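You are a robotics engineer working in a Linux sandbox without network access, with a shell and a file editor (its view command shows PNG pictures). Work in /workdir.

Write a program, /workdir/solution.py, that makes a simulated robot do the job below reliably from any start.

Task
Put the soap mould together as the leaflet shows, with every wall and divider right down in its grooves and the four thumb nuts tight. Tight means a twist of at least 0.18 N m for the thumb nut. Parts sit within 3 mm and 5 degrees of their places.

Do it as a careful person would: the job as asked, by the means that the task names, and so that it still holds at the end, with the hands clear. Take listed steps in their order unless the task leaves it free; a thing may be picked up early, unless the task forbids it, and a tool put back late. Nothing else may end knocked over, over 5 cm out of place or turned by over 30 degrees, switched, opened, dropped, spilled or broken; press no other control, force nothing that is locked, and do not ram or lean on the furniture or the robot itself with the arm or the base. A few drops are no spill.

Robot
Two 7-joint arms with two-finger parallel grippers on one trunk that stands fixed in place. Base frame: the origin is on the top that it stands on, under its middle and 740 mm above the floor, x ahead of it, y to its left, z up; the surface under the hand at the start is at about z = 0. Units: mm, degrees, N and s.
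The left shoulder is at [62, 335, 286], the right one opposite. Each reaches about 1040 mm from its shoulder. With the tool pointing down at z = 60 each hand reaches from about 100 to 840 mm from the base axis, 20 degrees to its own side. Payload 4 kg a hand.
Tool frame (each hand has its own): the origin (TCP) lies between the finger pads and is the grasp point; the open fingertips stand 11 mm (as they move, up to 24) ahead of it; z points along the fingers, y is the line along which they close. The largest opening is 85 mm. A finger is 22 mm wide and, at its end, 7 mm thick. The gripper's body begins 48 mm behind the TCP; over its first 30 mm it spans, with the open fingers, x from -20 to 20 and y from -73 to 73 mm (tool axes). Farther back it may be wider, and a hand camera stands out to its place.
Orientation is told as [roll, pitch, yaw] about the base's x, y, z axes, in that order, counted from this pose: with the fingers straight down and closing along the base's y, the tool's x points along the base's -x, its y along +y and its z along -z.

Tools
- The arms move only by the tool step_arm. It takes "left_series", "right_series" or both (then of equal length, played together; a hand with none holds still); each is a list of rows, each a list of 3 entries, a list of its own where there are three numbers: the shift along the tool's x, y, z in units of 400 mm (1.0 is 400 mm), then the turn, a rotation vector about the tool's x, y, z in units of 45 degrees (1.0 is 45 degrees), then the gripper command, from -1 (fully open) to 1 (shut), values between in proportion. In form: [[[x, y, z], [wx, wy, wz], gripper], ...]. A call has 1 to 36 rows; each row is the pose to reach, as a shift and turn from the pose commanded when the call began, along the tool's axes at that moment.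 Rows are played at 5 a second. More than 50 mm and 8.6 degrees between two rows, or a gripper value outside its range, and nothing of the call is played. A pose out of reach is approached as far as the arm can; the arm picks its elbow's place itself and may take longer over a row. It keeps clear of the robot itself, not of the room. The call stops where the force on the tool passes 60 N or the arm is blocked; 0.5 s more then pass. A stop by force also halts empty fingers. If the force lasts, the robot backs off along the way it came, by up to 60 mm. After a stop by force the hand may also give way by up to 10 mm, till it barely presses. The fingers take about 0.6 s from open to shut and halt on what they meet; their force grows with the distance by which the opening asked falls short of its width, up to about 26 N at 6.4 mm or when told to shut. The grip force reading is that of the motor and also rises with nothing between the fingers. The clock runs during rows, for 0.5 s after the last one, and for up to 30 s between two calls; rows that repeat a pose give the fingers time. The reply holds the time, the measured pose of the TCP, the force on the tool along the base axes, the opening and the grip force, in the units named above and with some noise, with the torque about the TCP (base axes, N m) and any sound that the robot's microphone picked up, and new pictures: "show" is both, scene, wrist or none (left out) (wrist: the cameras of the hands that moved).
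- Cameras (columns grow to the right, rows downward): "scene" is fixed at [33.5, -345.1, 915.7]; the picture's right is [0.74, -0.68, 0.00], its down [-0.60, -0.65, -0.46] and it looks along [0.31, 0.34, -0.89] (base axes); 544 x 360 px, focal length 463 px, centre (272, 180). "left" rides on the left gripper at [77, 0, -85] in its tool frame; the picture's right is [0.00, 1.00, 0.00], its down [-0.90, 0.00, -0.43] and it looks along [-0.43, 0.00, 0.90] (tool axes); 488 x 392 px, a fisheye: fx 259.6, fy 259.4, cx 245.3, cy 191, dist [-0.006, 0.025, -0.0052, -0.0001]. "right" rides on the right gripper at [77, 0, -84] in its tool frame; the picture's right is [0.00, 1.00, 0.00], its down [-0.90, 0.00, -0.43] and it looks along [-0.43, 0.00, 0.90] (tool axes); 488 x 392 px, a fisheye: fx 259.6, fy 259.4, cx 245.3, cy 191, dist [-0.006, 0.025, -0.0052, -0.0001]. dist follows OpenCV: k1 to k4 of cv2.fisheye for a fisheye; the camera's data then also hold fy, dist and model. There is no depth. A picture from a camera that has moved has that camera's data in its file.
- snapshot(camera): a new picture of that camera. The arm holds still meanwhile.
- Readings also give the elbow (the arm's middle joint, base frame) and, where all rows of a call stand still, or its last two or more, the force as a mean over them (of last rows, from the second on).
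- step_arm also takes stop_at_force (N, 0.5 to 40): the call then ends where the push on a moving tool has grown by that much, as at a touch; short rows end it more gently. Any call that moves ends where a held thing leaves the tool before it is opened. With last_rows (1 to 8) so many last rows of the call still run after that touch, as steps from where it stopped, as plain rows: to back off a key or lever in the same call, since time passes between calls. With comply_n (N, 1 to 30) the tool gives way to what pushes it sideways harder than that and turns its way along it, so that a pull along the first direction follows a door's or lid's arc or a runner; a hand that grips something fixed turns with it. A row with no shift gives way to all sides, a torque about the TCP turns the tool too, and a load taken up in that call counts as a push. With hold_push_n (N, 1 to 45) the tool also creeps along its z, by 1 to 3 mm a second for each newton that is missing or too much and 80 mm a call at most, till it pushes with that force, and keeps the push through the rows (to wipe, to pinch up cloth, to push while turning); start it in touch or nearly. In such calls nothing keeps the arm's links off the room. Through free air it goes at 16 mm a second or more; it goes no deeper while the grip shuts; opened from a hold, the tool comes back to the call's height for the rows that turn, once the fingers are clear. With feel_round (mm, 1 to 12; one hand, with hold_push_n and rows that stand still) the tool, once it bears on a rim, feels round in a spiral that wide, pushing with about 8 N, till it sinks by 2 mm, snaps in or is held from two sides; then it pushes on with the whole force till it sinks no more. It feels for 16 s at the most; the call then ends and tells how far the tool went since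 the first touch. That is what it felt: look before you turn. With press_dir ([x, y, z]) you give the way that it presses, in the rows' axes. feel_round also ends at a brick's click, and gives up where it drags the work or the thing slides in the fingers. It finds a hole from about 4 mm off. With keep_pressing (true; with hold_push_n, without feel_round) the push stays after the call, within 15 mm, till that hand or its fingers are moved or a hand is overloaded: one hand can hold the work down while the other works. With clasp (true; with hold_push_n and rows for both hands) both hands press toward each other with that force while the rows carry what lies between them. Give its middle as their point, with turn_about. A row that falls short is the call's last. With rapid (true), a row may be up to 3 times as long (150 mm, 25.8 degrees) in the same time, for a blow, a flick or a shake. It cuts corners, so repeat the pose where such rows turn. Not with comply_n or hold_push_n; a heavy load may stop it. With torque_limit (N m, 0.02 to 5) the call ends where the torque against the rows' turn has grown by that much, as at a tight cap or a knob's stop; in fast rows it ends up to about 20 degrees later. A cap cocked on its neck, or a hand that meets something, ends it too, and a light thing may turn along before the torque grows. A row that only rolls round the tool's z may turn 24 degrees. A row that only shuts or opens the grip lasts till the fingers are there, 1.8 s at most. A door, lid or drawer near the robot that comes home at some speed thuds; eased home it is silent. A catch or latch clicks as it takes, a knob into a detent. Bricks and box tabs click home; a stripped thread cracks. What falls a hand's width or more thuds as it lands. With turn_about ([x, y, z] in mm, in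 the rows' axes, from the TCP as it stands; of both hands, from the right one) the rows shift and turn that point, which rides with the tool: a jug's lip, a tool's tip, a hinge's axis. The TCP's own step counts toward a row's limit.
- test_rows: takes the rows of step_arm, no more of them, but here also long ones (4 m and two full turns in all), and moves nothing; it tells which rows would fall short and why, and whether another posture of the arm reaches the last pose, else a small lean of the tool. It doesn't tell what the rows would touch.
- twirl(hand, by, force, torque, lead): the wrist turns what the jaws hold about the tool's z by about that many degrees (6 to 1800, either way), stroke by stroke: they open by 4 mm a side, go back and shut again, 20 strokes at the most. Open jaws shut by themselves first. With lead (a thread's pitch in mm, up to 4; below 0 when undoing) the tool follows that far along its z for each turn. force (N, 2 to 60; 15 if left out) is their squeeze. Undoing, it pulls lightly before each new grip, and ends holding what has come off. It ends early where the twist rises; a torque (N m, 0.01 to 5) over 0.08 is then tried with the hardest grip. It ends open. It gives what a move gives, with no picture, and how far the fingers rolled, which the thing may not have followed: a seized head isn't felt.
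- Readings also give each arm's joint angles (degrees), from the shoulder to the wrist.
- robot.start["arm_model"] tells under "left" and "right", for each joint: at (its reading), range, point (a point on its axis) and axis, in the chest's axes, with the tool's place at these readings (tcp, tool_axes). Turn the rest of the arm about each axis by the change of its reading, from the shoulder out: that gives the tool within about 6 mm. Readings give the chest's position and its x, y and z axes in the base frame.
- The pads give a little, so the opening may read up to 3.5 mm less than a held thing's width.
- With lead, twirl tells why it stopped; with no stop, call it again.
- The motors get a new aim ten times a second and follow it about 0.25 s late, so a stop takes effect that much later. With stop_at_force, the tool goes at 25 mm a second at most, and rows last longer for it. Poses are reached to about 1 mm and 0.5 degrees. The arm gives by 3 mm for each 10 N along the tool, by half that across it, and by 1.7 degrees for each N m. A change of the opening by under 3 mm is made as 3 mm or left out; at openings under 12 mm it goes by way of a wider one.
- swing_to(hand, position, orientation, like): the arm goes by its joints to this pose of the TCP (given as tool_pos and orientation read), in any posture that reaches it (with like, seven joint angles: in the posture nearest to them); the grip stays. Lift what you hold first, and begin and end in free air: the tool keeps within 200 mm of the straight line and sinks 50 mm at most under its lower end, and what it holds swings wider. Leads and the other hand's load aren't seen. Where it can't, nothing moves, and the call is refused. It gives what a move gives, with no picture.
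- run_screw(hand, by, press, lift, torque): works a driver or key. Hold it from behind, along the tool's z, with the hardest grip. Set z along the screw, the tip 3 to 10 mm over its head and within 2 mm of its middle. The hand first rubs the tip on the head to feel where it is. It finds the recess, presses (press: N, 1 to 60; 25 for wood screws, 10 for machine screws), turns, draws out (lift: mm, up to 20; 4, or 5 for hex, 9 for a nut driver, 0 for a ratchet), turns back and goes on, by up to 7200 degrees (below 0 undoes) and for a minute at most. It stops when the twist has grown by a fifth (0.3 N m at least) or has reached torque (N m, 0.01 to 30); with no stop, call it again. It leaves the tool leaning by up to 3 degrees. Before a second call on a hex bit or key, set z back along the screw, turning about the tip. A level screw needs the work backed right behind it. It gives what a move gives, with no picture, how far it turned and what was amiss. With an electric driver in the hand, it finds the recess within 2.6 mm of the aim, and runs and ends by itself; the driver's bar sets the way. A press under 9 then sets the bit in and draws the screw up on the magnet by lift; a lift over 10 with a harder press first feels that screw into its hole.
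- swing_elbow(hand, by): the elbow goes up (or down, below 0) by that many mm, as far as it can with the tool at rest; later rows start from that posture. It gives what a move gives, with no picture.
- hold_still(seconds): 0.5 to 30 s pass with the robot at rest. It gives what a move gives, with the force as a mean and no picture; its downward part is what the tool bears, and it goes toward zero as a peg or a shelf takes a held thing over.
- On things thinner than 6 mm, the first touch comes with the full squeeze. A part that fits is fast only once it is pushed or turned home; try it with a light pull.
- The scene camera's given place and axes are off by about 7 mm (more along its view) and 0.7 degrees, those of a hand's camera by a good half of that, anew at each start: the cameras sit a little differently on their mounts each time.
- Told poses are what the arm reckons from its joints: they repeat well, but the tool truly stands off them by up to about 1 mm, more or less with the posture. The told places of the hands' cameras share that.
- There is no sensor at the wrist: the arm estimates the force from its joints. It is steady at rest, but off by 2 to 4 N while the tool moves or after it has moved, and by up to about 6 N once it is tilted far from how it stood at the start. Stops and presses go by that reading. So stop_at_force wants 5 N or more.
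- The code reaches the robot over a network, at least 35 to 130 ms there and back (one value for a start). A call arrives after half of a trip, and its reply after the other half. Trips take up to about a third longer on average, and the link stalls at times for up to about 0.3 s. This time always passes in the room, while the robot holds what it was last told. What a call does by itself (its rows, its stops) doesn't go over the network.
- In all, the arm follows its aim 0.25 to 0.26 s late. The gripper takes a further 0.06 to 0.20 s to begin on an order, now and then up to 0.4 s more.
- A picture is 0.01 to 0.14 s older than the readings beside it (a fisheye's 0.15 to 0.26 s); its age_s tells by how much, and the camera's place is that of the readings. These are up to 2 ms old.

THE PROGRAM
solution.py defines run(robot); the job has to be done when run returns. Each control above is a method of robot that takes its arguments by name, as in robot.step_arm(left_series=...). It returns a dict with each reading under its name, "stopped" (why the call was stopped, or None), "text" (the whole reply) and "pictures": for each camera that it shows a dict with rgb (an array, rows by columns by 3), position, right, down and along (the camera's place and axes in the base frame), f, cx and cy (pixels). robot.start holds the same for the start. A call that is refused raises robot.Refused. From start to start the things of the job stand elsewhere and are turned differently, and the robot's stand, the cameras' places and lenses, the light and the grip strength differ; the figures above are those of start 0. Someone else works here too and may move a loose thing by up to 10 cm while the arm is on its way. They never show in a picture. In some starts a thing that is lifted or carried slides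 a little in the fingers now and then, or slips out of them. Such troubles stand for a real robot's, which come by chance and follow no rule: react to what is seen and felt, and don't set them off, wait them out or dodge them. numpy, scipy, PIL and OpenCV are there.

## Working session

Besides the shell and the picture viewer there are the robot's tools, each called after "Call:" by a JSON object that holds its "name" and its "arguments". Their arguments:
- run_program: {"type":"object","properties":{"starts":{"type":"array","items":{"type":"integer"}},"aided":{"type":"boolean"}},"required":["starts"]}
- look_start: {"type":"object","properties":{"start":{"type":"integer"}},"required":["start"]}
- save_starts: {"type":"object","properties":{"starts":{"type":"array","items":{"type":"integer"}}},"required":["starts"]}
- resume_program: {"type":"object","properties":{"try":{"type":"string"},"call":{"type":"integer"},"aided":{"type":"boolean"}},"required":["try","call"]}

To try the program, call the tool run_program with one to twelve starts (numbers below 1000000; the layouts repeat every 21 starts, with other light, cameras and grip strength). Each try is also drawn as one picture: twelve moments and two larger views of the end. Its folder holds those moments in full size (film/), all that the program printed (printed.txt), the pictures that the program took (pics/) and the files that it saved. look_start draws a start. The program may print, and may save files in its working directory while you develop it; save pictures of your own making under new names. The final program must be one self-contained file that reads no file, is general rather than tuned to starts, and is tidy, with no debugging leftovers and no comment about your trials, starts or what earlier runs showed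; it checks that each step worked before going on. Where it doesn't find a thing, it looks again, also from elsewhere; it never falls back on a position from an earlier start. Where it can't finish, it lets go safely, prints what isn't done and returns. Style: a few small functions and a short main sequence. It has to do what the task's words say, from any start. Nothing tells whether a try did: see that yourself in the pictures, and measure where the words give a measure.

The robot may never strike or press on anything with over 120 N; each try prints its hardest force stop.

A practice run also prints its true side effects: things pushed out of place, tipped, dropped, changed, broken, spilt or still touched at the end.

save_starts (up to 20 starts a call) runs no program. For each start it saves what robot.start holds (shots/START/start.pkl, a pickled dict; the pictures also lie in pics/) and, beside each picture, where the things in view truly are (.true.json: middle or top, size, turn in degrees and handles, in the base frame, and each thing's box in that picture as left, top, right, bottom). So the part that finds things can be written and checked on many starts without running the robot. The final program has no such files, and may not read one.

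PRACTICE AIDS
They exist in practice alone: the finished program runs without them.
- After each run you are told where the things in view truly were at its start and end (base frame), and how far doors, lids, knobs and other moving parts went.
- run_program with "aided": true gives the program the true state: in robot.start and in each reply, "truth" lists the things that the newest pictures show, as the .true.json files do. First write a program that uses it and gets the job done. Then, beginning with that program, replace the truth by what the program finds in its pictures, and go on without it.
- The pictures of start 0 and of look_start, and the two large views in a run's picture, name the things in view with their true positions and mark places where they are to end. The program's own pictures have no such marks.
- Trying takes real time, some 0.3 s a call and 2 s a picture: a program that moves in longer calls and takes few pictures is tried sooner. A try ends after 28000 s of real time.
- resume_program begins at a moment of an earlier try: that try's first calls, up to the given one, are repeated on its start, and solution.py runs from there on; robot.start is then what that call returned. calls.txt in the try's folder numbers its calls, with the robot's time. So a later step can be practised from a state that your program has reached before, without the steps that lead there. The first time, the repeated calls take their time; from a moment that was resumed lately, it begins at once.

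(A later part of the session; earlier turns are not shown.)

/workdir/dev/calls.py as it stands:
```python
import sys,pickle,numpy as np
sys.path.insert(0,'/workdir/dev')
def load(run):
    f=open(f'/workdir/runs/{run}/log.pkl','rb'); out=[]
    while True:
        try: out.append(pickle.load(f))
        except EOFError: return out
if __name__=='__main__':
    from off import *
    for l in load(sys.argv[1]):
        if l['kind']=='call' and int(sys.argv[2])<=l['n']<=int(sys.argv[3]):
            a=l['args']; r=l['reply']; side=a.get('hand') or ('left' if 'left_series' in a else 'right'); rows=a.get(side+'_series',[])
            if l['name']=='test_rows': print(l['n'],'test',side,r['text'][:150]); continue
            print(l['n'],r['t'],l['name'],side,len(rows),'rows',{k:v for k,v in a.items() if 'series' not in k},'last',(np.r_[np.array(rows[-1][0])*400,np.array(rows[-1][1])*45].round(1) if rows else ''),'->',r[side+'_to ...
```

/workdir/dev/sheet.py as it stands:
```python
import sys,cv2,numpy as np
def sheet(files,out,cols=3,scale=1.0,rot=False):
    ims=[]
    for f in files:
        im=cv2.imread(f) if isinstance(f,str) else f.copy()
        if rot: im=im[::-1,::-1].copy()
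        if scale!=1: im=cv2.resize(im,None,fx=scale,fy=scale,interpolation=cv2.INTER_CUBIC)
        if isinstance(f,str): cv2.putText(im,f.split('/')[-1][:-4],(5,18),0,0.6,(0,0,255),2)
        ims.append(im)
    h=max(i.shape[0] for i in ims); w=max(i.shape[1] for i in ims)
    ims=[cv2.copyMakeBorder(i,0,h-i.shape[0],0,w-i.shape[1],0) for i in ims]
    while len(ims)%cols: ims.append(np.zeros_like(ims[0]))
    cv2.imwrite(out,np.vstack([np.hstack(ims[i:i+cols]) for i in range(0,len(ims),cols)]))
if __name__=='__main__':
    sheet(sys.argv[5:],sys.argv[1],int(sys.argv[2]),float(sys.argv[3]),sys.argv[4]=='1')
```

```bash
cd /workdir && cat src/e_bench.py src/f_plan.py
```

```text
# ---------------------------------------------------------------- knowing what is where

class Bench:
    """The two hands, and what has been seen of the board, the mould and the loose parts."""

    def __init__(self, robot):
        self.hands = Hand(robot, "left"), Hand(robot, "right")
        self.board, self.mould, self.stands, self.parts = None, Thing(mould_base(), None), [], []
        self.setbacks = 0

    def other(self, hand):
        return self.hands[hand is self.hands[0]]

    def solids(self, but=None):
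        return [thing for thing in (TABLE, self.board, self.mould, *self.stands, *self.parts) if thing is not but and not thing.lost]

    def covers(self, poses):
        """Which poses lie on the board, or on the table beside it or in front of it."""
        return (abs(apply(inv(at(x=-75) @ self.board.pose), poses[:, :3, 3])) < self.board.shape.size / 2 + 70)[:, :2].all(1)


def look_from(bench, hand, poses):
    bench.other(hand).park()
    hand.width = hand.width if hand.part else 85.0
    views = []
    for pose in poses:
        hand.approach(pose)
        views.append(hand.look())
    return views


def survey(bench):
    """Pictures of the whole bench from above, from other places after a setback."""
    views = []
    for hand, rows in zip(bench.hands, (range(120, 481, 90), range(30, -331, -90))):
        shift = RANDOM.uniform(-1, 1, 4) * [20, 40, 30, 25] * bool(bench.setbacks)
        stops = [at(*shift + [325 + 75 * (-1) ** i * hand.sense, y, 280, 180]) @ DOWN for i, y in enumerate(rows)]
        views += look_from(bench, hand, stops)
        if hand.board_tint is None:
            hand.board_tint = board_tint(views[-len(stops):])
    return views


def look_around(bench, thing):
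    """Pictures of the place where the thing was last seen, from several sides."""
    x, y = thing.pose[:2, 3]
    hand = min(bench.hands, key=lambda hand: (hand.part is None, (y - 100) * -hand.sense))
    stops = [at(max(x + dx, 250), y + dy, 240, 180) @ DOWN for dx, dy in ((-110, -90), (10, -70), (10, 70), (-110, 90))]
    return look_from(bench, hand, stops[::hand.sense])


def find_mould(bench, views):
    """Searches the pictures for the mould, which looks much the same turned end for end."""
    mould, spread = bench.mould, np.array([10, 10, 0, 0, 0, 4])
    found = search(mould.shape, views, [], np.tile(at(z=RIM_Z), (3000, 1, 1)), spread, bench.covers)
    if not found or found[0][1] < 0:
        raise Mishap("the mould is not in sight")
    before = np.eye(4) if mould.pose is None else mould.pose
    mould.pose = min(found[0][0] @ mould.shape.twins, key=lambda T: abs(heading(inv(before) @ T)))


def calibrate(bench, hand):
    """Finds how the camera sits on its mount, from pictures of the base with the wrist turned several ways."""
    mould, stops = bench.mould, []
    for roll, y, z in ((-60, 20, 190), (0, 90, 150), (60, 0, 150), (120, 40, 190)):
        above = at(mould.pose[0, 3], mould.pose[1, 3] + y * hand.sense, z)
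        stops.append(above @ turned(z=hand.facing(above @ DOWN) - roll * hand.sense) @ DOWN)
    views = look_from(bench, hand, stops)
    hand.mount = np.eye(4)
    pose = fit(mould.shape, mould.pose, views, (20, 20, 0, 0, 0, 10), reaches=(12, 8, 5, 3, 2, 1.5), calibrate=True)[0]
    if min(fit(mould.shape, pose, [view], np.zeros(6), reaches=[1.5])[1] for view in views) < 0.75:
        hand.mount = np.eye(4)
        raise Mishap("the pictures of the base do not agree")
    mould.pose = pose


def follow_mould(bench, views, solids):
    """Measures the mould's place anew. If it has been moved, looks for it, and the step begins again."""
    mould = bench.mould
    pose, quality = fit(mould.shape, mould.pose, views, (3, 3, 0, 0, 0, 1), solids, (6, 4, 3, 2, 1.5))
    if quality < 0.6 and (wider := refine(mould.shape, mould.pose, views, solids, (8, 8, 0, 0, 0, 3)))[1] > quality + 0.1:
        pose, quality = wider
    if quality < 0.42:
        find_mould(bench, survey(bench) if bench.setbacks % 2 else look_around(bench, mould))
        raise Mishap("the mould was not where it had been")
    mould.pose = pose


def right_way_up(shape, T, before):
    """Nothing lands upside down and on edge. A wall or bar that lies on its side is taken not to have swung end for end."""
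    if shape not in (*WALLS, BAR):
        return T @ turned(x=180) if shape in DIVIDERS and T[2, 2] < -0.7 else T
    return max(T, T @ turned(y=180), key=lambda P: P[2, 2] + 0.7 * P[:3, 0] @ before[:3, 0])


def find_parts(bench, shape, views, count):
    """Up to count parts of this shape that are not known yet: as they were laid out or, failing that, fallen."""
    found = []
    for fallen in (False, True)[shape is NUT:]:
        if len(found) < count:
            stances = tumbled(shape) if fallen else standing(shape)
            poses = search(shape, views, bench.solids() + found, *stances, bench.covers, count - len(found))
            found += [Thing(shape, T, fallen) for T, score in poses if score > 0.1]
    return found


def take_stock(bench):
    """Finds the board, the base and the parts, and calibrates both cameras."""
    for hand in bench.hands:
        hand.unwind()
    views = survey(bench)
    bench.board = find_board(views)
    find_mould(bench, views)
    for hand in bench.hands[::-1]:
        hand.bound = bench.board.pose[0, 3] + bench.board.shape.size[:2].min() / 2 + 30
        calibrate(bench, hand)
    bench.parts = []
    for shape, slots in STEPS:
        bench.parts += find_parts(bench, shape, views, len(slots))
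    bench.stands = [Thing(stand(p.shape), p.pose) for p in bench.parts if p.shape in (*DIVIDERS, BAR) and not p.fallen]


def seek(bench, shape):
    """A part of this shape. One that is lost is looked for where it was last seen, and then everywhere."""
    lost = [part for part in bench.parts if part.lost]
    known = [part for part in bench.parts if part.shape is shape and not part.lost]
    if known and not lost:
        return known[0]
    bench.parts = [part for part in bench.parts if not part.lost]
    found = find_parts(bench, shape, look_around(bench, lost[0]), 1) if lost else []
    found = found or find_parts(bench, shape, survey(bench), 1)
    if not found:
        raise Mishap(f"no {shape.name} is in sight")
    if lost:
        found[0].pose = right_way_up(shape, found[0].pose, lost[0].pose)
    bench.parts.insert(0, found[0])
    return RANDOM.choice(found + known * (bench.setbacks > 3))


def settle(shape, T, views, solids):
    """Lays a part that is nearly level quite level, on what is under it, if the pictures bear that out."""
    up = np.eye(3)[abs(T[2, :3]).argmax()] * np.sign(T[2, :3])
    level = T @ twist(np.r_[0, 0, 0, np.degrees(np.cross(up, T[2, :3]))])
    level = level @ twist(np.r_[0, 0, 0, np.degrees(np.cross(up, level[2, :3]))])
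    floor = min((0, BOARD_Z, RIM_Z - 6, RIM_Z), key=lambda z: abs(z - shape.lowest(level)))
    free = 1 - abs(up)
    level, quality = fit(shape, at(z=floor - shape.lowest(level)) @ level, views, np.r_[3 * free, 2 - 2 * free], solids, (6, 4, 3, 2, 1.5))
    return level if quality > fit(shape, T, views, np.zeros(6), solids, [1.5])[1] - 0.06 else T


def measure(shape, T, views, solids, spread):
    """Like refine, but also tries a wall, or a divider that is not on edge, with its notches on the other side."""
    ways = [refine(shape, T, views, solids, np.r_[4, spread[1:]])]
    if shape not in WALLS and not (shape in DIVIDERS and abs(ways[0][0][2, 2]) < 0.7):
        return ways[0]
    ways.append(fit(shape, ways[0][0] @ turned(x=180), views, np.minimum(spread, 3), solids))
    return ways[int(notches_seen(shape, ways[1][0], views, solids) > notches_seen(shape, ways[0][0], views, solids) + 3)]


def relocate(bench, part, views):
    """Measures a loose part's pose from close by, also if it has been shifted."""
    (shape, before), solids = part, bench.solids(part)
    stances, spread = tumbled(shape) if part.fallen else standing(shape)
    ways = [measure(shape, before, views, solids, spread)]
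    if ways[0][1] < 0.7:
        stances[::2] = at(*-before[:2, 3]) @ before
        found = search(shape, views, solids, stances, spread, lambda poses: distance(poses, before) < 130, 2, [before])
        ways += [measure(shape, T, views, solids, spread) for T, score in found if score > 0]
    pose, quality = max(ways, key=lambda way: way[1])
    if quality < 0.62 - 0.02 * bench.setbacks:
        part.lost = True
        raise Mishap(f"the {shape.name} is not where it was")
    pose = right_way_up(shape, pose, before)
    part.pose = settle(shape, pose, views, solids) if part.fallen else pose


def leaning_wall(bench, views):
    """The seat of a long wall that leans outward in its groove, if one does."""
    base, foot = [(mould_base(), bench.mould.pose)], at(y=-7, z=-25)
    leans = np.array([foot @ turned(x=angle) @ inv(foot) for angle in (0, 1.5, *np.arange(4.5, 18, 1.5))])
    for seat in (seat for shape, seat in bench.mould.shape.members if shape is LONG_WALL):
        scores = likeness(LONG_WALL, bench.mould.pose @ seat @ leans, views, [view.depths(base) for view in views], 1.5, 250)
        if scores[2:].max() > scores[:2].max() + 0.07:
            return seat
    return None
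# ---------------------------------------------------------------- choosing grips and places

def nut_grip(pitch=0, bite=8):
    return at(z=2.5) @ turned(y=pitch) @ DOWN @ at(z=bite - fingertips(27))


def plate_grips(shape, side):
    """Grips from the top (side 0), by the edges or from below. Those from the top are best in the middle."""
    width, height = shape.size[1:] if side % 180 == 0 else shape.size[:0:-1]
    deepest = min(32, height - 0.8)
    shifts = [x for x in range(-68, 69, 17) if abs(x) < shape.size[0] / 2 - 12]
    for flip, shift, pitch, share in product((0, 180)[:3 - len(shape.twins)], shifts, (0, 8, -8, 16, -16, 28, -28), (1, 0.7)):
        tips = turned(x=side) @ turned(z=flip) @ at(x=shift, z=height / 2 - share * deepest) @ turned(y=pitch) @ DOWN
        yield tips @ at(z=-fingertips(width)), width, abs(abs(shift) - 51 * bool(side)) / 6 + abs(pitch) / 5 + 10 * (1 - share) + abs(side) / 3


def grips(shape):
    """Ways to hold the shape: the tool's poses in its axes, the widths between the fingers, and how poor each way is."""
    if shape is NUT:
        ways = [(nut_grip(pitch, bite), 27, abs(pitch) / 6 + (8 - bite) / 2) for pitch, bite in product(range(-180, 180, 15), (8, 5, 2.5))]
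    else:
        ways = [way for side in (0, 90, -90, 180) for way in plate_grips(shape, side)]
    return map(np.array, zip(*ways))


def crowding(poses, widths, solids, costs):
    """Adds to the costs where a hand comes near the solids. They become infinite where it would touch."""
    costs, widths = np.array(costs), np.broadcast_to(widths, poses.shape[:-2])
    for width in np.unique(widths):
        i, boxes = (widths == width) & np.isfinite(costs), gripper(width, ROOM).boxes
        margin = clearance(boxes, poses[i] @ at(z=-6), solids)
        costs[i] += np.where(clearance(boxes, poses[i], solids) > 0.3, np.maximum(6 - margin, 0) ** 2 / 6, np.inf)
    return costs


def effort(hand, poses):
    """The cost of getting to each pose, and of being there."""
    return hand.strain(poses) + distance(poses, hand.pose) / 150 + abs(hand.roll(poses) - hand.roll(hand.pose)) / 90


def best_in_reach(bench, hands, poses, costs, back=0):
    """The cheapest hand and pose that can be reached. After setbacks chance has a say, so that other ways get tried."""
    whims = np.random.default_rng(bench.setbacks).normal(size=(len(hands), 4, 4)) * [2, 2, 2, 0.05]
    costs = costs + np.sin(np.tensordot(whims, poses, ([1, 2], [-2, -1]))) * max(bench.setbacks - 1, 0) / 2
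    for _ in range(40):
        h, *i = best = np.unravel_index(costs.argmin(), costs.shape)
        if np.isinf(costs[best]):
            break
        hand, pose = hands[h], poses[best[1:]]
        bench.other(hand).park()
        if hand.can_reach(pose @ at(z=-back), pose):
            return hand, *i
        costs[h] += 5 * np.exp(-norm(hand.wrist(poses) - hand.wrist(pose), axis=-1) / 80 - abs(hand.roll(poses) - hand.roll(pose)) / 90)
        costs[best] = np.inf
    return None


def placing(bench, hand, part, slots, holds, widths):
    """The poses that the part may take in the mould, and for each of them and each grip the cost of putting it there."""
    seats = combined(slots, part.shape.twins).reshape(-1, 4, 4)
    poses = combined(bench.mould.pose @ seats, holds)
    costs = np.where(tilt(poses @ DOWN) < 31, hand.strain(poses) + abs(hand.roll(poses)) / 100, np.inf)
    return seats, crowding(poses, widths, bench.solids(part), costs)


def rest_stances(shape):
    """The ways in which a part can be set down, and how poor each is. A nut that leans a little rights itself."""
    tilts, drops = np.array([*product((0, 15, -15, 90, -90), (1, 5))] if shape is NUT else [*product((0, 90, -90, 180), [1])]).T
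    stances = [turned(y=a) if shape is NUT else turned(x=a) for a in tilts]
    return np.array([at(z=drop - shape.lowest(T)) @ T for T, drop in zip(stances, drops)]), abs(tilts) / 5 + 2 * (drops - 1)


def rated_grips(bench, hand, part, slots):
    """The grips, at a high cost if this hand cannot put the part in place with them, and more if it cannot even stand it up."""
    holds, widths, flaws = grips(part.shape)
    stances, awkward = rest_stances(part.shape)
    resting = combined(stances, holds)
    resting = crowding(resting, widths, [TABLE], np.where(tilt(resting @ DOWN) < 55, awkward[:, None], np.inf)).min(0).clip(0, 20)
    return holds, widths, flaws + np.minimum(placing(bench, hand, part, slots, holds, widths)[1].min(0), 30 + resting)


def choose_pick(bench, part, slots):
    """The hand, the grip and the width for picking the part up."""
    costs = []
    for hand in bench.hands:
        holds, widths, flaws = rated_grips(bench, hand, part, slots)
        poses = combined(part.pose @ part.shape.twins, holds)
        costs.append(crowding(poses, widths, bench.solids(part), np.where(tilt(poses @ DOWN) < 55, flaws + effort(hand, poses), np.inf)))
    if not (best := best_in_reach(bench, bench.hands, poses, costs, HOVER)):
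        part.lost = True
        raise Mishap(f"no hand can get at the {part.shape.name}")
    hand, twin, i = best
    part.pose = part.pose @ part.shape.twins[twin]
    return hand, holds[i], widths[i]


def choose_seat(bench, hand, slots):
    """The pose in the mould that the held part is to take, if the hand can put it into any of the slots."""
    seats, costs = placing(bench, hand, hand.part, slots, [hand.grip], hand.opening)
    poses = bench.mould.pose @ seats @ hand.grip
    best = best_in_reach(bench, [hand], poses, [costs[:, 0] + effort(hand, poses)])
    return best and seats[best[1]]


def choose_spot(bench, hand):
    """A tool pose that sets the held part down on a free part of the board."""
    shape, (x, y, _) = hand.part.shape, bench.board.shape.size / 2 - 25
    stances, flaws = rest_stances(shape)
    spots = raised(bench.board.pose, BOARD_Z) @ twist(RANDOM.uniform(-1, 1, (2500, 6)) * [x, y, 0, 0, 0, 180])
    others = [thing for thing in bench.solids(hand.part) if thing not in (TABLE, bench.board)]
    spots = spots[clearance(shape.boxes[:1], spots, others) > 30][:250]
    regrips = combined(spots, twist([untwist(T) / np.repeat([1, 2], 3) for T in stances]) @ DOWN @ at(z=-25))
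    access = [crowding(T, shape.size[1], others, either.strain(T)) for either in bench.hands for T in (regrips, regrips @ turned(z=180))]
    poses = combined(spots, stances @ hand.grip)
    costs = crowding(poses, hand.opening, bench.solids(hand.part), flaws + effort(hand, poses) + 2 * np.min(access, 0).clip(0, 10))
    if not (best := best_in_reach(bench, [hand], poses, [costs])):
        raise Mishap(f"there is no place to set the {shape.name} down")
    return poses[best[1:]]


def choose_meeting(bench, giver, slots):
    """The giver's pose, and the taker's grip and width, for passing the part over with the hands in a V."""
    taker, part = bench.other(giver), giver.part
    holds, widths, costs = rated_grips(bench, taker, part, slots)
    holds, (widths, costs) = combined(part.shape.twins, holds).reshape(-1, 4, 4), np.tile([widths, costs], len(part.shape.twins))
    apart = (holds @ at(z=-WRIST) - giver.grip @ at(z=-WRIST))[:, :3, 3]
    costs = np.where(abs(norm(apart, axis=1) - 400) < 120, costs, np.inf)
    costs = crowding(holds, widths, [(gripper(giver.opening, ROOM), giver.grip)], costs)
    chosen = np.argsort(costs)[:15]
    frames = np.tile(np.eye(4), (len(chosen), 1, 1))
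    for frame, i in zip(frames, chosen):
        turn = Rotation.align_vectors([apart[i] * taker.sense, -holds[i, :3, 2] - giver.grip[:3, 2]], [(0, 1, 0), (0, 0, 1)])[0]
        frame[:3] = np.c_[turn.as_matrix(), (holds[i] + giver.grip)[:3, 3] / 2]
    places = [at(x, 0, 230, yaw) @ turned(x=roll) for x, yaw, roll in product((310, 380, 450), range(-40, 41, 20), (-15, 0, 15))]
    poses = combined(places, inv(frames))
    costs = costs[chosen] + giver.strain(poses @ giver.grip) + taker.strain(poses @ holds[chosen])
    if not (best := best_in_reach(bench, [giver], poses @ giver.grip, [costs])):
        raise Mishap(f"the {part.shape.name} cannot be passed to the other hand")
    return poses[best[1:]] @ giver.grip, holds[chosen[best[2]]], widths[chosen[best[2]]]
```

```bash
cd /workdir && cat src/g_steps.py
```

```text
# ---------------------------------------------------------------- handling the parts

def inspect(bench, hand, pose):
    """Two pictures of what the tool would hold at this pose. The hand ends a little way back from there."""
    hover, other = pose @ at(z=-HOVER), bench.other(hand)
    above = raised(at(z=25) @ hover, 140)
    sides = above @ np.array([at(y=45), at(y=-45)])
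    gaps = clearance(gripper(hand.width).boxes, sides, [(gripper(other.opening), other.pose)])
    hand.approach(sides[(hand.strain(sides).clip(0, 20) - gaps.clip(0, 50)).argmin()])
    aside = hand.look()
    hand.move(above, hover)
    return [aside, hand.look()]


def grasp(hand, part, grip, width):
    """Goes in from a little way back and shuts the fingers on the part."""
    goal = part.pose @ grip
    hand.move(goal @ at(z=5 - HOVER))
    if hand.creep(goal, step=4, force=9) < 3:
        hand.open(0)
    if hand.width or abs(hand.opening - width) > (2.5 if width < 10 else 4):
        hand.open(width + ROOM)
        hand.move(goal @ at(z=-HOVER))
        raise Mishap(f"the fingers did not get round the {part.shape.name}")
    hand.part, hand.misses = part, 0
    hand.grip = grip @ twist(untwist(inv(goal) @ hand.pose) * [1, 0, 1, 0, 1, 0])


def pick(bench, part, slots):
    """Looks at the part from close by until the grip that was chosen still suits, and picks it up."""
    seen_by = None
    for _ in range(5):
        hand, grip, width = choose_pick(bench, part, slots)
        hand.width = width + ROOM
        if hand is seen_by and norm(untwist(inv(hand.pose) @ part.pose @ grip @ at(z=-HOVER))) < 18:
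            grasp(hand, part, grip, width)
            hand.lift(ENTRY[part.shape] / 2 + 10, step=8)
            hand.rise()
            return hand
        relocate(bench, part, inspect(bench, hand, part.pose @ grip))
        seen_by = hand
    raise Mishap(f"the {part.shape.name} does not show clearly")


def set_down(bench, hand):
    """Stands the held part on the board: upright or, a nut that is held nearly upside down, on its side."""
    part, pose = hand.part, choose_spot(bench, hand)
    hand.travel(at(z=25) @ pose)
    hand.creep(at(z=-3) @ pose, force=6)
    hand.let_go()
    part.fallen = True
    hand.move(at(z=10) @ hand.aim @ at(z=-30))
    hand.rise()
    return part


def hand_over(bench, giver, slots):
    """Passes the part to the other hand, which takes it in a better grip."""
    taker, part = bench.other(giver), giver.part
    meeting, grip, width = choose_meeting(bench, giver, slots)
    giver.travel(meeting)
    try:
        taker.width = width + ROOM + 6
        views = inspect(bench, taker, part.pose @ grip)
        giver.open(0)
        part.pose, quality = refine(part.shape, part.pose, views, [(gripper(giver.opening), giver.pose)], (3, 3, 3, 5, 3, 5))
        if quality < 0.45:
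            raise Mishap(f"the {part.shape.name} does not show clearly")
        grasp(taker, part, grip, width)
        giver.let_go()
    finally:
        idle = taker if giver.part else giver
        idle.move(idle.aim @ at(z=-70))
        idle.park()
    return taker


def measure_grip(hand, view):
    """Measures how the part sits in the fingers, which centre it. A plate, seen edge on, hardly shows how deep it sits."""
    shape, before = hand.part.shape, view.tool @ inv(hand.grip)
    thick = shape not in DIVIDERS
    pose, quality = refine(shape, before, [view], [], (hand.misses * thick, 0.7, 4 * thick, 0, 2 * hand.misses * thick, 0.5) if shape is not NUT else (hand.misses, 1, 4, 1, 3, 0))
    change = untwist(inv(before) @ pose)
    change[1:3] *= 0, shape is NUT or hand.misses > 0 and quality > 0.6
    if quality > 0.5:
        hand.grip = inv(twist(change)) @ hand.grip


def lead_in(hand, home):
    """Dips one end of a plate into its groove, wiggles it to the groove's end and lowers the other end, which then has room."""
    length, _, height = hand.part.shape.size
    stages = [(-1.8, 0, 22, 1), (-1.8, 0, -5, 1), (-0.5, 1, -5, 1), (0.5, -1, -5, 1), (1.3, 0, -5, 1), (1.3, 0, -5, 0), (0, 0, -5, 0)]
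    ways = []
    for end in (1, -1):
        corner, slope = at(end * length / 2, 0, -height / 2), end * np.degrees(14 / length)
        poses = [at(end * x, y, ENTRY[hand.part.shape] + z) @ corner @ turned(y=share * slope) @ inv(corner) for x, y, z, share in stages]
        ways.append(home @ poses @ hand.grip)
    start, dip, *slide = min(ways, key=lambda way: hand.strain(way[0]))
    hand.move(start)
    short = hand.creep(dip)
    hand.creep(*at(z=short) @ slide, step=1, force=15)


def work_in(hand, goal):
    """Lowers the held part to the goal, feeling round for the way in where it catches. Tells how far above the goal it ends."""
    shape, heights = hand.part.shape, [np.inf, np.inf]
    past_catches = 12 if shape in (*DIVIDERS, BAR) else 1.5
    for force in (7, 12):
        if heights[1] > 1.5:
            hand.creep(at(z=-6) @ goal, force=force)
            heights[1] = (hand.pose - goal)[2, 3]
    while past_catches < heights[-1] < heights[-2] - 1.5:
        hand.play([hand.aim] * 3, hold_push_n=8, feel_round=3 - (shape in DIVIDERS), press_dir=(-hand.pose[2, :3]).tolist())
        heights.append((hand.pose - goal)[2, 3])
    return heights[-1]


def put(bench, hand, seat):
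    """Lines the held part up over its seat, lowers it into the grooves or onto the rods, and lets go."""
    def above(height):
        return at(z=height) @ bench.mould.pose @ seat @ hand.grip

    shape, entry = hand.part.shape, ENTRY[hand.part.shape]
    for floor in (CARRY_Z, 0):
        hand.travel(raised(above(entry + 25), floor))
        view = hand.look()
        follow_mould(bench, [view], bench.solids(bench.mould))
        measure_grip(hand, view)
    if shape in WALLS + DIVIDERS:
        lead_in(hand, bench.mould.pose @ seat)
    else:
        hand.move(above(entry + 20))
    if work_in(hand, above(0)) > (4.5 if shape is NUT else 12):
        hand.misses += 1
        hand.move(above(entry + 20))
        raise Mishap(f"the {shape.name} did not go in")
    hand.part.fallen = True
    hand.let_go()
    hand.lift(45)


def straighten(bench, hand, seat):
    """Shuts the fingers on a long wall that leans, which stands it upright, and pushes it down."""
    poses = bench.mould.pose @ seat @ np.array([at(x, 0, 26, yaw) @ DOWN for x, yaw in product((25, -25), (0, 180))])
    pose, hand.width = poses[effort(hand, poses).argmin()], 48
    hand.travel(at(z=45) @ pose)
    if hand.creep(pose, step=4, force=9) < 10:
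        hand.open(0)
        hand.creep(at(z=-6) @ hand.aim, force=10)
        hand.let_go()
    hand.lift(45)


def misfit(bench, hand, part, seat):
    """How far the part is off its seat (shift and turn), as seen from above, once no long wall leans."""
    for _ in range(3):
        views = inspect(bench, hand, bench.mould.pose @ seat @ hand.grip)
        follow_mould(bench, views, [])
        if part.shape is NUT or (wall := leaning_wall(bench, views)) is None:
            break
        straighten(bench, hand, wall)
    else:
        raise Mishap("a long wall does not stay upright")
    home = bench.mould.pose @ seat
    spread = (1.5, 1, 4, 2, 2, 0) if part.shape is NUT else (1.5, 1, 4, 0, 150 / part.shape.size[0], 0.7)
    part.pose, quality = refine(part.shape, np.array([home, at(z=(part.pose - home)[2, 3]) @ home]), views, bench.solids(part), spread)
    if quality < 0.4:
        part.lost = True
        raise Mishap(f"the {part.shape.name} is not in its place")
    return untwist(inv(home) @ part.pose)


def press_down(hand, part, home):
    """Pushes the part's ends down in turn with the shut fingers, and tells whether both are felt to be right down."""
    length, width, height = part.shape.size
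    hand.open(0)
    ends, down = [(x, 0, height / 2) for x in (length / 3, -length / 3)], []
    for top, floor in 2 * sorted(zip(apply(part.pose, ends), apply(home, ends)[:, 2]), key=lambda end: -end[0][2]):
        if down[-2:] != [True, True]:
            pose = at(*top - apply(hand.aim, [0, 0, fingertips(0)])) @ hand.aim
            hand.move(raised(pose, hand.aim[2, 3]), at(z=10) @ pose)
            hand.creep(at(z=floor - top[2] - 6) @ pose, force=14)
            down.append(apply(hand.pose, [[x, 0, fingertips(0)] for x in (-11, 11)])[:, 2].min() < floor + 1.5)
            hand.move(at(z=25) @ pose)
    hand.width = width + ROOM
    return all(down[-2:])


def check_seated(bench, hand, part, seat):
    """Makes sure that the part is in its place and right down, pressing it down if it does not look so."""
    felt_down = False
    for may_press in (True, False):
        off = misfit(bench, hand, part, seat)
        if np.hypot(off[0] / 1.5, off[1]) > 2.8 or abs(off[5]) > 3:
            raise Mishap(f"the {part.shape.name} is not in its place")
        if part.shape is NUT:
            if off[2] < 3.5 and norm(off[3:5]) < 10:
                return
            break
        if felt_down or off[2] + abs(np.radians(off[4])) * part.shape.size[0] / 4 < 2:
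            return
        felt_down = may_press and press_down(hand, part, bench.mould.pose @ seat)
    raise Mishap(f"the {part.shape.name} is not right down")


def install(bench, shape, slots):
    """Puts one part of this shape into one of the slots."""
    hand = next((hand for hand in bench.hands if hand.part), None) or pick(bench, seek(bench, shape), slots)
    for _ in range(4):
        if hand.misses < 2 and (seat := choose_seat(bench, hand, slots)) is not None:
            break
        stands = shape is NUT or shape not in DIVIDERS and tilt(hand.grip @ DOWN) < 45
        hand = pick(bench, set_down(bench, hand), slots) if stands else hand_over(bench, hand, slots)
    else:
        raise Mishap(f"the {shape.name} is not held in a grip that suits")
    part = hand.part
    put(bench, hand, seat)
    check_seated(bench, hand, part, seat)
    part.seat = seat
    return part


def reach_nut(bench, nut):
    """Puts open fingers round a nut that is on its rod. Gives the hand, and how far the nut has gone down the thread."""
    poses = bench.mould.pose @ nut.seat @ NUT.twins @ nut_grip()
    costs = [crowding(poses, 27, bench.solids(nut), effort(hand, poses) + abs(hand.roll(poses)) / 60) for hand in bench.hands]
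    if not (best := best_in_reach(bench, bench.hands, poses, costs)):
        raise Mishap("no hand can get at the rod")
    hand, i = best
    hand.width, hand.grip = 27 + ROOM, NUT.twins[i] @ nut_grip()
    depth = np.clip(-misfit(bench, hand, nut, nut.seat)[2], 0, THREAD)
    if hand.creep(at(z=-depth) @ bench.mould.pose @ nut.seat @ hand.grip, step=4, force=9) > 3:
        raise Mishap("the fingers did not get round the thumb nut")
    return hand, depth


def twirl(hand, angle, torque=TORQUE):
    """Turns the nut clockwise and the open hand back. Tells how far it went, and whether the nut resisted with that torque."""
    start = hand.aim
    stopped = hand.read(hand.robot.twirl(hand=hand.side, by=angle, lead=PITCH, torque=torque))
    rolled, back = hand.reply["fingers rolled"], at(*(hand.pose - start)[:3, 3]) @ start
    hand.unwind()
    hand.move(back)
    return rolled, "torque asked for" in str(stopped)


def start_nut(bench, shape, slots):
    """Puts a nut on a rod and runs it down to just short of the bar, which one nut alone would lever up."""
    nut = next((part for part in bench.parts if part.seat is not None and not part.lost), None) or install(bench, shape, slots)
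    hand, depth = reach_nut(bench, nut)
    left = 360 * (THREAD - 1 - depth * (depth > 2.5)) / PITCH
    for _ in range(6):
        if left > 90:
            rolled, tight = twirl(hand, min(left, 600))
            left = 0 if tight else left - rolled
    hand.lift(45)
    if misfit(bench, hand, nut, nut.seat)[2] > -THREAD / 2:
        raise Mishap("the thumb nut has not gone down its thread")
    return nut


def tighten(bench, nut):
    """Turns a nut until it has twice resisted with the torque asked, and checks that it is down on the bar."""
    hand, _ = reach_nut(bench, nut)
    torque = max(TORQUE - 0.03 * bench.setbacks, 0.21)  # weak fingers slip before they reach the full torque
    resisted = (twirl(hand, 600, torque)[1] for _ in range(6))
    tight = any(resisted) and any(resisted)
    hand.lift(45)
    if misfit(bench, hand, nut, nut.seat)[2] > 2.5 - THREAD or not tight:
        raise Mishap("the thumb nut is not tight")


# ---------------------------------------------------------------- the job

class Unfinished(Exception):
    """A step failed too often."""


def persist(bench, step, *arguments, tries=12):
    """Does a step, and after a mishap does it again."""
    for bench.setbacks in range(tries):
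        try:
            for hand in bench.hands:
                hand.rise(CARRY_Z * bool(bench.setbacks))
            return step(bench, *arguments)
        except (Mishap, bench.hands[0].robot.Refused) as trouble:
            print("Setback:", trouble)
    raise Unfinished


def clear_hands(bench):
    for hand in bench.hands:
        if hand.part:
            set_down(bench, hand)
    for hand in bench.hands:
        hand.park()


def assemble(bench, left, loose_nuts):
    """Works through the leaflet's steps, striking off what is done."""
    for shape, slots in left.items():
        while slots:
            part = persist(bench, start_nut if shape is NUT else install, shape, slots)
            bench.parts.remove(part)
            slots[:] = [slot for slot in slots if distance(slot, part.seat) > 20]
            if shape is NUT:
                loose_nuts.append(part)
            else:
                bench.mould.shape.take_in(shape, part.seat)
    while loose_nuts:
        persist(bench, tighten, loose_nuts[-1])
        loose_nuts.pop()


def run(robot):
    bench, left, loose_nuts = Bench(robot), {shape: list(slots) for shape, slots in STEPS}, []
    try:
        persist(bench, take_stock)
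        assemble(bench, left, loose_nuts)
        print("The mould is together and its nuts are tight.")
    except Unfinished:
        missing = [f"{len(slots)} x {shape.name}" for shape, slots in left.items() if slots]
        print("Not done. Still to fit:", ", ".join(missing) or "nothing", "- nuts still to tighten:", len(left[NUT]) + len(loose_nuts))
    with suppress(Unfinished):
        persist(bench, clear_hands, tries=4)
```

```bash
cd /workdir && cat dev/log.py dev/build.py && cat /tmp/nuteval.py && cat dev/rep.py && ls runs && ls dev
```

```text
# ================================================================ development wrapper
import pickle, time, resource, os, traceback
np.set_printoptions(suppress=True, linewidth=250, precision=1)
KIND = {s.name: s for s in (LONG_WALL, END_WALL, LONG_DIVIDER, SHORT_DIVIDER, BAR, NUT)}
class D: calls = 0; t = 0; truth = []; diag = None; log = None; bench = None; depth = 0; tag = ''
def say(*a):
    print('%4d %6.1f ' % (D.calls, D.t) + '  ' * D.depth, *a, file=D.diag, flush=True)
def show(T): return np.r_[T[:3, 3], heading(T), tilt(T)].round(1)
def true_near(shape, T):
    c = [t for t in D.truth if t['name'] == (shape.name if shape.name != 'base' else 'mould base')]
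    if not c: return 'no truth'
    t = min(c, key=lambda t: norm(np.array(t['centre']) - T[:3, 3]))
    yaw = t.get('yaw', 0) + (90 if t['name'] in ('clamp bar', 'mould base') else 0)
    return 'TRUE d=%s dyaw %.0f tilt %s' % (np.array(t['centre']) - T[:3, 3] - [0, 0, 26 * (shape.name == 'base')], (yaw - heading(T) + 90) % 180 - 90 if shape is not NUT else 0, t.get('tilt'))
def state(b):
    n = lambda t: (t.shape.name, t.pose, t.fallen, t.lost)
    return dict(board=b.board and (b.board.shape.size, b.board.pose), mould=b.mould.pose, mboxes=b.mould.shape.boxes, medges=b.mould.shape.edges, mcolours=b.mould.shape.colours, members=[(m.name, T) for m, T in b.mould.shape.members[1:]],
                stands=[(t.shape.boxes, t.pose) for t in b.stands], parts=[n(t) for t in b.parts],
                hands=[dict(mount=h.mount, bound=h.bound, board_tint=h.board_tint, camera=h.camera, width=h.width, grip=h.grip, misses=h.misses, part=b.parts.index(h.part) if h.part in b.parts else None) for h in b.hands])
def restore(b, s):
    half = s['board'][0] / 2
    b.board = Thing(Shape('board', 2 * half, BLUE, [(-half, half)]), s['board'][1])
    b.mould.pose, b.mould.shape.boxes, b.mould.shape.edges, b.mould.shape.colours = s['mould'], s['mboxes'], s['medges'], s['mcolours']
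    b.mould.shape.members[1:] = [(KIND[n], T) for n, T in s.get('members', [])]
    b.stands = [Thing(Shape('stand', boxes=x), T) for x, T in s['stands']]
    b.parts = [Thing(KIND[n], T, f) for n, T, f, l in s['parts']]
    for p, q in zip(b.parts, s['parts']): p.lost = q[3]
    for h, d in zip(b.hands, s['hands']):
        h.__dict__.update(d); h.part = None if d['part'] is None else b.parts[d['part']]
class Proxy:
    def __init__(s, r): s.r, s.start, s.Refused = r, r.start, r.Refused
    def __getattr__(s, name):
        def f(**k):
            D.calls += 1
            try: rep = getattr(s.r, name)(**k)
            except s.Refused as e: say('REFUSED', name, e); raise
            D.t = rep.get('t', D.t)
            if rep.get('pictures') and 'truth' in rep: D.truth = rep['truth']
            opts = {a: b for a, b in k.items() if 'series' not in a}
            pickle.dump(dict(kind='call', n=D.calls, name=name, args=k, reply={a: b for a, b in rep.items() if a not in ('pictures', 'arm_model')}), D.log); D.log.flush()
            side = k.get('hand') or ('left' if 'left_series' in k else 'right')
            if name == 'test_rows':
                if 'every row' not in rep['text']: say('test_rows', side, rep['text'][:130])
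            elif rep.get('stopped') or name != 'step_arm' or 'hold_push_n' in k:
                say(name, side, opts, 'pos', rep[side + '_tool_pos'], 'F', rep[side + '_ft_force'], 'M', rep[side + '_moment'], 'w', rep[side + '_width'], '|', rep.get('stopped'), '|', [l for l in rep['text'].split('\n') if not l.startswith(('left_', 'right_', 't:', 'chest', 'stopped'))])
            elif rep.get('sound') or 'sound' in rep['text'] or 'heard' in rep['text']: say('SOUND', [l for l in rep['text'].split('\n') if not l.startswith(('left_', 'right_', 't:', 'chest'))])
            return rep
        return f
_look = Hand.look
def look(s):
    v = _look(s); v.n = D.calls
    pic = dict(v.data); pic['rgb'] = cv2.imencode('.png', v.rgb)[1]
    pickle.dump(dict(kind='view', n=D.calls, side=s.side, pic=pic, opening=s.opening, truth=D.truth, tag=D.tag, state=state(D.bench)), D.log)
    return v
Hand.look = look
def wrap(name, before=None, after=None):
    f = globals()[name]
    def g(*a, **k):
        if before: say(name, *before(*a, **k))
        tag, D.tag = D.tag, name if before else D.tag
        D.depth += bool(before); c = time.process_time()
        try: r = f(*a, **k)
        except Mishap as e:
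            if not getattr(e, 'told', 0): say('MISHAP in', name, e); e.told = 1
            raise
        finally: D.depth -= bool(before); D.tag = tag
        c = time.process_time() - c
        if after: say('->', name, *after(r, *a, **k), *(['cpu %.1f' % c] if c > 1.5 else []))
        return r
    globals()[name] = g
vs = lambda views: [getattr(v, 'n', 0) for v in views]
wrap('take_stock', lambda b: [], lambda r, b: ['board', b.board.shape.size, show(b.board.pose), 'mounts', *[untwist(h.mount) for h in b.hands], 'rss', resource.getrusage(0).ru_maxrss // 1024])
wrap('search', None, lambda r, shape, views, *a, **k: [shape.name, vs(views)[:2], *['%s %.2f' % (show(T), s) for T, s in r]])
wrap('refine', None, lambda r, shape, T, views, *a: [shape.name, vs(views), 'q %.2f' % r[1], 'moved', untwist(inv(T.reshape(-1, 4, 4)[0]) @ r[0]), true_near(shape, r[0])])
wrap('calibrate', lambda b, h: [h.side], lambda r, b, h: [show(b.mould.pose), true_near(*b.mould)])
_fm = follow_mould
def follow_mould(b, views, solids):
    before = b.mould.pose; _fm(b, views, solids)
    say('mould', vs(views), 'q %.2f' % fit(b.mould.shape, b.mould.pose, views, np.zeros(6), solids, [1.5])[1], 'moved', untwist(inv(before) @ b.mould.pose)[[0, 1, 5]], true_near(*b.mould))
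wrap('follow_mould')
wrap('relocate', None, lambda r, b, p, views: [show(p.pose), true_near(*p), *(['notches %.0f other %.0f' % (notches_seen(*p, views, b.solids(p)), notches_seen(p.shape, p.pose @ turned(x=180), views, b.solids(p)))] if p.shape in WALLS or p.fallen and p.shape in DIVIDERS else [])])
wrap('seek', None, None)
wrap('survey', lambda b: [])
wrap('look_around', lambda b, t: [t.shape.name, show(t.pose)])
wrap('choose_pick', None, lambda r, b, p, sl: [r[0].side, 'grip', untwist(r[1] @ DOWN), 'roll %.0f tilt %.0f' % (r[0].roll(p.pose @ r[1]), tilt(p.pose @ r[1] @ DOWN))])
wrap('grasp', None, lambda r, h, p, g, w: ['width', h.opening, 'off', untwist(inv(g) @ h.grip)])
wrap('pick', lambda b, p, s: [p.shape.name, show(p.pose), 'fallen' * p.fallen])
wrap('set_down', lambda b, h: [h.side], lambda r, b, h: [show(r.pose)])
wrap('hand_over', lambda b, h, s: [h.side])
wrap('put', lambda b, h, seat: [h.side, show(seat), 'roll %.0f' % h.roll(b.mould.pose @ seat @ h.grip)])
_let = Hand.let_go
def let_go(s):
    if s.part: say('let go at', show(inv(D.bench.mould.pose) @ s.part.pose), 'F', s.reply[s.side + '_ft_force'], 'w', s.opening)
    _let(s)
Hand.let_go = let_go
wrap('misfit', lambda b, h, p, s: [], lambda r, *a: [r])
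wrap('press_down', lambda h, p, home: [], lambda r, *a: [r])
wrap('straighten', lambda b, h, seat: [show(seat), true_near(LONG_WALL, b.mould.pose @ seat)])
wrap('work_in', None, lambda r, *a: ['%.1f' % r])
wrap('start_nut', lambda b, n, s: [len(s)])
wrap('tighten', lambda b, n: [show(n.seat)])
wrap('install', lambda b, shape, slots: [shape.name, len(slots), 'setbacks', b.setbacks])
_install = install
def install(b, shape, slots):
    pickle.dump(dict(kind='check', n=D.calls, state=state(b), shape=shape.name, slots=list(slots)), D.log); D.log.flush()
    return _install(b, shape, slots)
_Bench = Bench.__init__
def init(s, r): _Bench(s, r); D.bench = s
Bench.__init__ = init
_run = run
def run(robot):
    D.diag, D.log = open('diag.txt', 'w'), open('log.pkl', 'wb')
    try: _run(Proxy(robot))
    except Exception: say(traceback.format_exc()); print(traceback.format_exc()[-300:])
    say('END cpu %.0f rss %d' % (time.process_time(), resource.getrusage(0).ru_maxrss // 1024))
import glob,sys
parts=[open(f).read().strip('\n') for f in sorted(glob.glob('/workdir/src/[a-z]_*.py'))]
parts+=[open('/workdir/dev/'+f).read() for f in sys.argv[1:]]
open('/workdir/solution.py','w').write('\n\n\n'.join(parts)+'\n')
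import sys,glob,re
sys.path.insert(0,'/workdir/dev')
from rep import *
np.set_printoptions(precision=2,suppress=True)
def items():
    for d in pickle.load(open('/workdir/dev/nutset.pkl','rb')):
        views=[]
        for w in d['views']:
            h=types.SimpleNamespace(pose=w['tool'],opening=w['opening'],camera=w['camera'],mount=w['mount'],board_tint=w['tint'])
            pic=dict(w['pic']); pic['rgb']=cv2.imdecode(pic['rgb'],1); views.append(View(pic,h))
        yield d,views,[Thing(Shape(n,boxes=b),T) for n,b,T in d['solids']]
def collar(T,views,solids):
    a=[];
    for v in views:
        p,f,ac,_,st=match(NUT,T,v,2,solids); near=abs(((v.project(apply(T,p))-f)*ac).sum(1))<1.0
        a+=list((st*near)[p[:,2]<-7])
    return len(a),np.sum(a)
if __name__=='__main__':
  rows=[]
  for d,views,solids in items():
    A,qa=fit(NUT,d['T'],views,(3,3,3,3,3,3),solids); B,qb=fit(NUT,A@at(z=5)@turned(x=180),views,(3,3,3,3,3,3),solids)
    ea,eb=[norm(np.array(d['true']['centre'])-T[:3,3]) for T in (A,B)]
    swapped=eb<ea
    if swapped: A,B,qa,qb,ea,eb=B,A,qb,qa,eb,ea
    la,lb=likeness(NUT,np.array([A,B]),views,[v.depths(solids) for v in views],1.5)
    ca,cb=clearance(NUT.boxes,np.array([A,B]),solids)
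    rows.append((round(d['true']['tilt']),d['run'][:3]+d['run'][9:],d['n'][0],'SW' if swapped else '','e %.1f %.1f q %.2f %.2f like %.2f %.2f clear %.1f %.1f collar %d %.0f | %d %.0f'%(ea,eb,qa,qb,la,lb,ca,cb,*collar(A,views,solids),*collar(B,views,solids))))
  rows.sort(); up=[r for r in rows if r[0]<5]
  for r in rows:
    if r[0]>=5: print(*r)
  print(len(up)); 
  for r in sorted(up,key=lambda r:-float(r[-1].split()[-1]))[:8]: print(*r)
  v=np.array([[float(x) for x in r[-1].split() if x[-1].isdigit()] for r in up]); print(v.min(0),v.max(0),sep='\n')
"""Loads a logged run for offline work."""
import sys,pickle,time,glob,types
sys.path.insert(0,'/workdir/dev')
for f in sorted(glob.glob('/workdir/src/[a-z]_*.py')): exec(compile(open(f).read(),f,'exec'))
_src=open('/workdir/dev/log.py').read(); exec(_src[:_src.index('class Proxy')])
from sheet import sheet
from calls import load
class Run:
    def __init__(s,name):
        s.name=name; s.log=load(name); s.views={l['n']:l for l in s.log if l['kind']=='view'}; s.calls={l['n']:l for l in s.log if l['kind']=='call'}
    def bench(s,n):
        b=Bench.__new__(Bench); b.mould=Thing(mould_base(),None); b.setbacks=0; b.hands=[Hand.__new__(Hand),Hand.__new__(Hand)]
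        st=s.views[n]['state']
        if st['board'] is None: st=dict(st,board=(np.array([860,300,9.]),np.eye(4)))
        restore(b,st); r=s.calls[n]['reply']
        for h,side,k in zip(b.hands,('left','right'),(1,-1)):
            h.side,h.sense=side,k; h.shoulder=np.array([62,335*k,286.]); p,h.part=h.part,None; h.read(r); h.part=p
        return b
    def view(s,n,b=None):
        l=s.views[n]; b=b or s.bench(n); h=b.hands[l['side']=='right']; h.opening=l['opening']
        pic=dict(l['pic']); pic['rgb']=cv2.imdecode(pic['rgb'],1); v=View(pic,h); v.n=n; v.truth=l['truth']; v.tag=l['tag']; return v
def truth_near(truth,shape,T):
    c=[t for t in truth if t['name']==(shape.name if shape.name!='base' else 'mould base')]
    return min(c,key=lambda t:norm(np.array(t['centre'])-T[:3,3])) if c else None
def draw(v,items,scale=1,solids=(),crop=None):
    im=cv2.resize(v.rgb[...,::-1],None,fx=scale,fy=scale,interpolation=cv2.INTER_CUBIC); P=[]
    for s,T in items:
        m=match(s,T,v,1.5,solids); p=v.project(apply(T,m[0])); P+=list(p)
        for q,f,n,st in zip(p,m[1],m[2],m[4]):
            cv2.circle(im,tuple(np.int32((q+.5)*scale)),1 if scale>1 else 0,(0,255,0) if abs((q-f)@n)<.8 and st>.5 else (0,0,255),-1)
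    if crop:
        c=np.int32(np.mean(P,0)*scale); h=crop*scale//2; c=np.clip(c,h,np.array(im.shape[1::-1])-h); im=im[c[1]-h:c[1]+h,c[0]-h:c[0]+h].copy()
    cv2.putText(im,str(v.n),(5,18),0,0.6,(0,0,255),2)
    return im
003_start13
004_start1
005_start1
006_start13
006_start5
007_start13
008_start1
008_start12
008_start16
008_start17
008_start2
008_start34
008_start36
008_start55
008_start6
008_start7
009_start1
009_start15
009_start16
009_start2
009_start3
010_start0
010_start14
010_start18
010_start19
010_start2
010_start3
010_start4
010_start6
010_start7
010_start9
011_start0
011_start18
011_start3
011_start9
012_start0
012_start1
012_start13
012_start16
012_start2
012_start3
012_start7
012_start9
014_start16
015_start0
015_start1
015_start13
015_start18
015_start20
015_start3
015_start34
015_start4
015_start5
015_start7
016_start0
016_start1
016_start3
016_start7
017_start18
017_start2
017_start20
017_start34
017_start4
017_start6
018_start18
019_start110
019_start113
019_start114
019_start115
019_start116
019_start117
019_start118
019_start119
build.py
cal0.py
cal1.py
cal13.pkl
cal5.pkl
calls.py
col1.py
dg.sh
fake.py
geo.py
hand1.py
hand2.py
log.py
look1.py
mini.py
nuts.py
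nutset.pkl
off.py
p1.py
probe_twirl.py
puts.py
reach1.py
reach2.py
rep.py
rl.py
s1.py
s2.py
s3.py
s4.py
s5.py
s6.py
s7.py
s8.py
sheet.py
short.py
showlog.py
sv.py
t1.py
t2.py
t3.py
t4.py
thead.py
trace.py
```

```bash
cd /workdir && python3 /tmp/nuteval.py 2>&1 | tail -50; cat dev/dg.sh; cat /tmp/v1.py; cat dev/short.py
```

```text
13 019115 323  e 1.6 6.4 q 0.96 0.67 like 0.48 0.37 clear 1.5 1.5 collar 0 0 | 64 3
13 019119 305  e 1.5 6.6 q 0.94 0.67 like 0.48 0.36 clear 1.0 1.2 collar 0 0 | 64 3
15 01518 312  e 0.6 5.6 q 0.98 0.78 like 0.77 0.65 clear 0.3 0.8 collar 0 0 | 64 7
15 01718 479  e 1.3 6.5 q 0.94 0.72 like 0.75 0.60 clear 1.7 2.2 collar 0 0 | 64 8
40 01718 568  e 1.3 5.9 q 0.97 0.71 like 0.70 0.58 clear 0.7 0.9 collar 0 0 | 64 4
41 0163 444  e 1.5 6.0 q 0.91 0.72 like 0.74 0.63 clear 1.4 1.0 collar 14 1 | 64 15
41 0163 452  e 0.7 5.4 q 0.92 0.74 like 0.80 0.72 clear 0.0 -0.3 collar 2 2 | 64 27
41 0163 459  e 1.4 6.3 q 0.87 0.69 like 0.75 0.61 clear 1.6 1.8 collar 18 12 | 64 16
41 0163 467  e 0.6 5.4 q 0.95 0.74 like 0.83 0.72 clear 0.3 -0.1 collar 4 4 | 64 21
41 0174 454  e 1.3 4.2 q 0.91 0.76 like 0.78 0.68 clear -1.0 -1.1 collar 0 0 | 64 26
41 0174 459  e 1.8 5.7 q 0.93 0.73 like 0.78 0.66 clear -0.5 1.3 collar 2 2 | 64 21
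42 01720 442  e 1.1 6.0 q 0.97 0.68 like 0.75 0.61 clear 1.3 1.3 collar 0 0 | 64 2
42 01720 447  e 2.2 3.6 q 0.88 0.58 like 0.76 0.59 clear -0.7 0.4 collar 0 0 | 64 1
42 019110 587  e 2.3 7.1 q 0.97 0.67 like 0.72 0.59 clear 1.9 2.0 collar 0 0 | 64 3
42 019110 592  e 1.3 6.0 q 0.94 0.65 like 0.73 0.59 clear 1.0 0.8 collar 0 0 | 64 5
42 019110 597  e 1.4 5.5 q 0.92 0.63 like 0.66 0.56 clear 0.3 0.3 collar 0 0 | 64 3
42 019110 602  e 0.6 5.4 q 0.96 0.66 like 0.68 0.51 clear 0.1 0.7 collar 0 0 | 64 1
42 019110 607  e 1.6 5.2 q 0.96 0.67 like 0.73 0.63 clear 0.1 -0.1 collar 0 0 | 64 7
42 019110 613  e 0.8 5.5 q 0.95 0.69 like 0.67 0.56 clear 0.4 0.5 collar 0 0 | 64 2
42 019110 618  e 1.2 5.4 q 0.93 0.66 like 0.71 0.59 clear 0.4 0.5 collar 0 0 | 64 2
42 019110 623  e 2.7 7.5 q 0.87 0.59 like 0.63 0.51 clear 2.0 2.5 collar 0 0 | 64 1
42 019110 628  e 1.4 5.5 q 0.95 0.65 like 0.68 0.58 clear 0.3 0.3 collar 0 0 | 64 3
45 0163 390  e 1.5 5.4 q 0.93 0.75 like 0.75 0.61 clear 0.5 0.1 collar 16 9 | 64 20
45 0163 395  e 0.5 4.6 q 0.94 0.75 like 0.74 0.65 clear -0.9 -1.2 collar 0 0 | 64 18
49 019114 409  e 1.1 5.1 q 0.93 0.76 like 0.80 0.70 clear -0.1 -0.5 collar 0 0 | 64 23
90 0160 595  e 0.5 5.2 q 0.85 0.64 like 0.64 0.51 clear 0.7 0.3 collar 18 15 | 64 15
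90 019114 453 SW e 0.5 4.8 q 0.86 0.76 like 0.51 0.43 clear 0.7 0.4 collar 30 24 | 30 10
180 019114 471 SW e 1.1 4.0 q 0.89 0.91 like 0.56 0.64 clear 0.2 -4.1 collar 64 35 | 0 0
180 019114 476 SW e 0.7 4.4 q 0.82 0.89 like 0.76 0.82 clear 0.1 -4.5 collar 64 36 | 0 0
100
0 019116 449  e 1.6 6.6 q 0.88 0.68 like 0.56 0.45 clear 1.2 6.3 collar 0 0 | 64 15
0 01534 305  e 1.6 6.1 q 0.88 0.67 like 0.62 0.50 clear 0.6 5.4 collar 0 0 | 64 14
0 0161 392  e 0.6 5.6 q 0.85 0.65 like 0.56 0.44 clear 0.3 5.1 collar 0 0 | 64 13
0 01734 359  e 1.8 6.9 q 0.84 0.64 like 0.76 0.62 clear 1.4 6.5 collar 0 0 | 64 12
0 0155 352  e 2.5 7.0 q 0.86 0.64 like 0.65 0.51 clear 1.1 6.4 collar 0 0 | 64 11
0 0161 480  e 0.6 5.7 q 0.84 0.64 like 0.61 0.47 clear 0.3 5.2 collar 0 0 | 64 11
0 01734 315  e 1.5 6.3 q 0.88 0.68 like 0.60 0.48 clear 1.2 6.0 collar 0 0 | 64 11
0 019116 493  e 1.3 6.2 q 0.88 0.64 like 0.59 0.53 clear 0.7 5.6 collar 0 0 | 64 11
[ 0.    3.5   0.51  0.48  0.43  0.32 -7.8  -3.6   0.    0.    0.    0.  ]
[ 5.4   7.6   0.99  0.75  0.91  0.75  2.3   7.1  64.    6.   64.   15.  ]
#!/bin/bash
# dg.sh run from to [width]
awk -v a=$2 -v b=$3 '$1+0>=a && $1+0<=b' /workdir/runs/$1/diag.txt | sed -E -e 's/"(right|left) joints allow[^"]*",? ?//; s/\{.hand.: .(right|left)., //; s/, .press_dir.: \[[^]]*\]//; s/; the commanded pose[^|]*//; s/stopped in row ([0-9]+) \((right|left) hand\): /r\1 /; s/the force on the tool changed by as much as was asked/TOUCH/; s/ +/ /g; s/M \[[^]]*\] //; s/TRUE d=/T/; s/step_arm //; s/\| \[\]//' | cut -c1-${4:-200}
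import sys
sys.path.insert(0,'/workdir/dev')
from rep import *
R=Run(sys.argv[1]); ns=[n for n in R.views if int(sys.argv[2])<=n<=int(sys.argv[3])]
print(ns)
ims=[]
for n in ns:
    v=R.view(n); im=v.rgb[...,::-1].copy(); cv2.putText(im,str(n),(5,18),0,0.6,(0,0,255),2); ims.append(im)
while len(ims)%2: ims.append(ims[0]*0)
cv2.imwrite('/workdir/v/t.png',np.vstack([np.hstack(ims[i:i+2]) for i in range(0,len(ims),2)]))

_install2 = install
def install(b, shape, slots):
    if shape is END_WALL: raise Unfinished
    return _install2(b, shape, slots)
```

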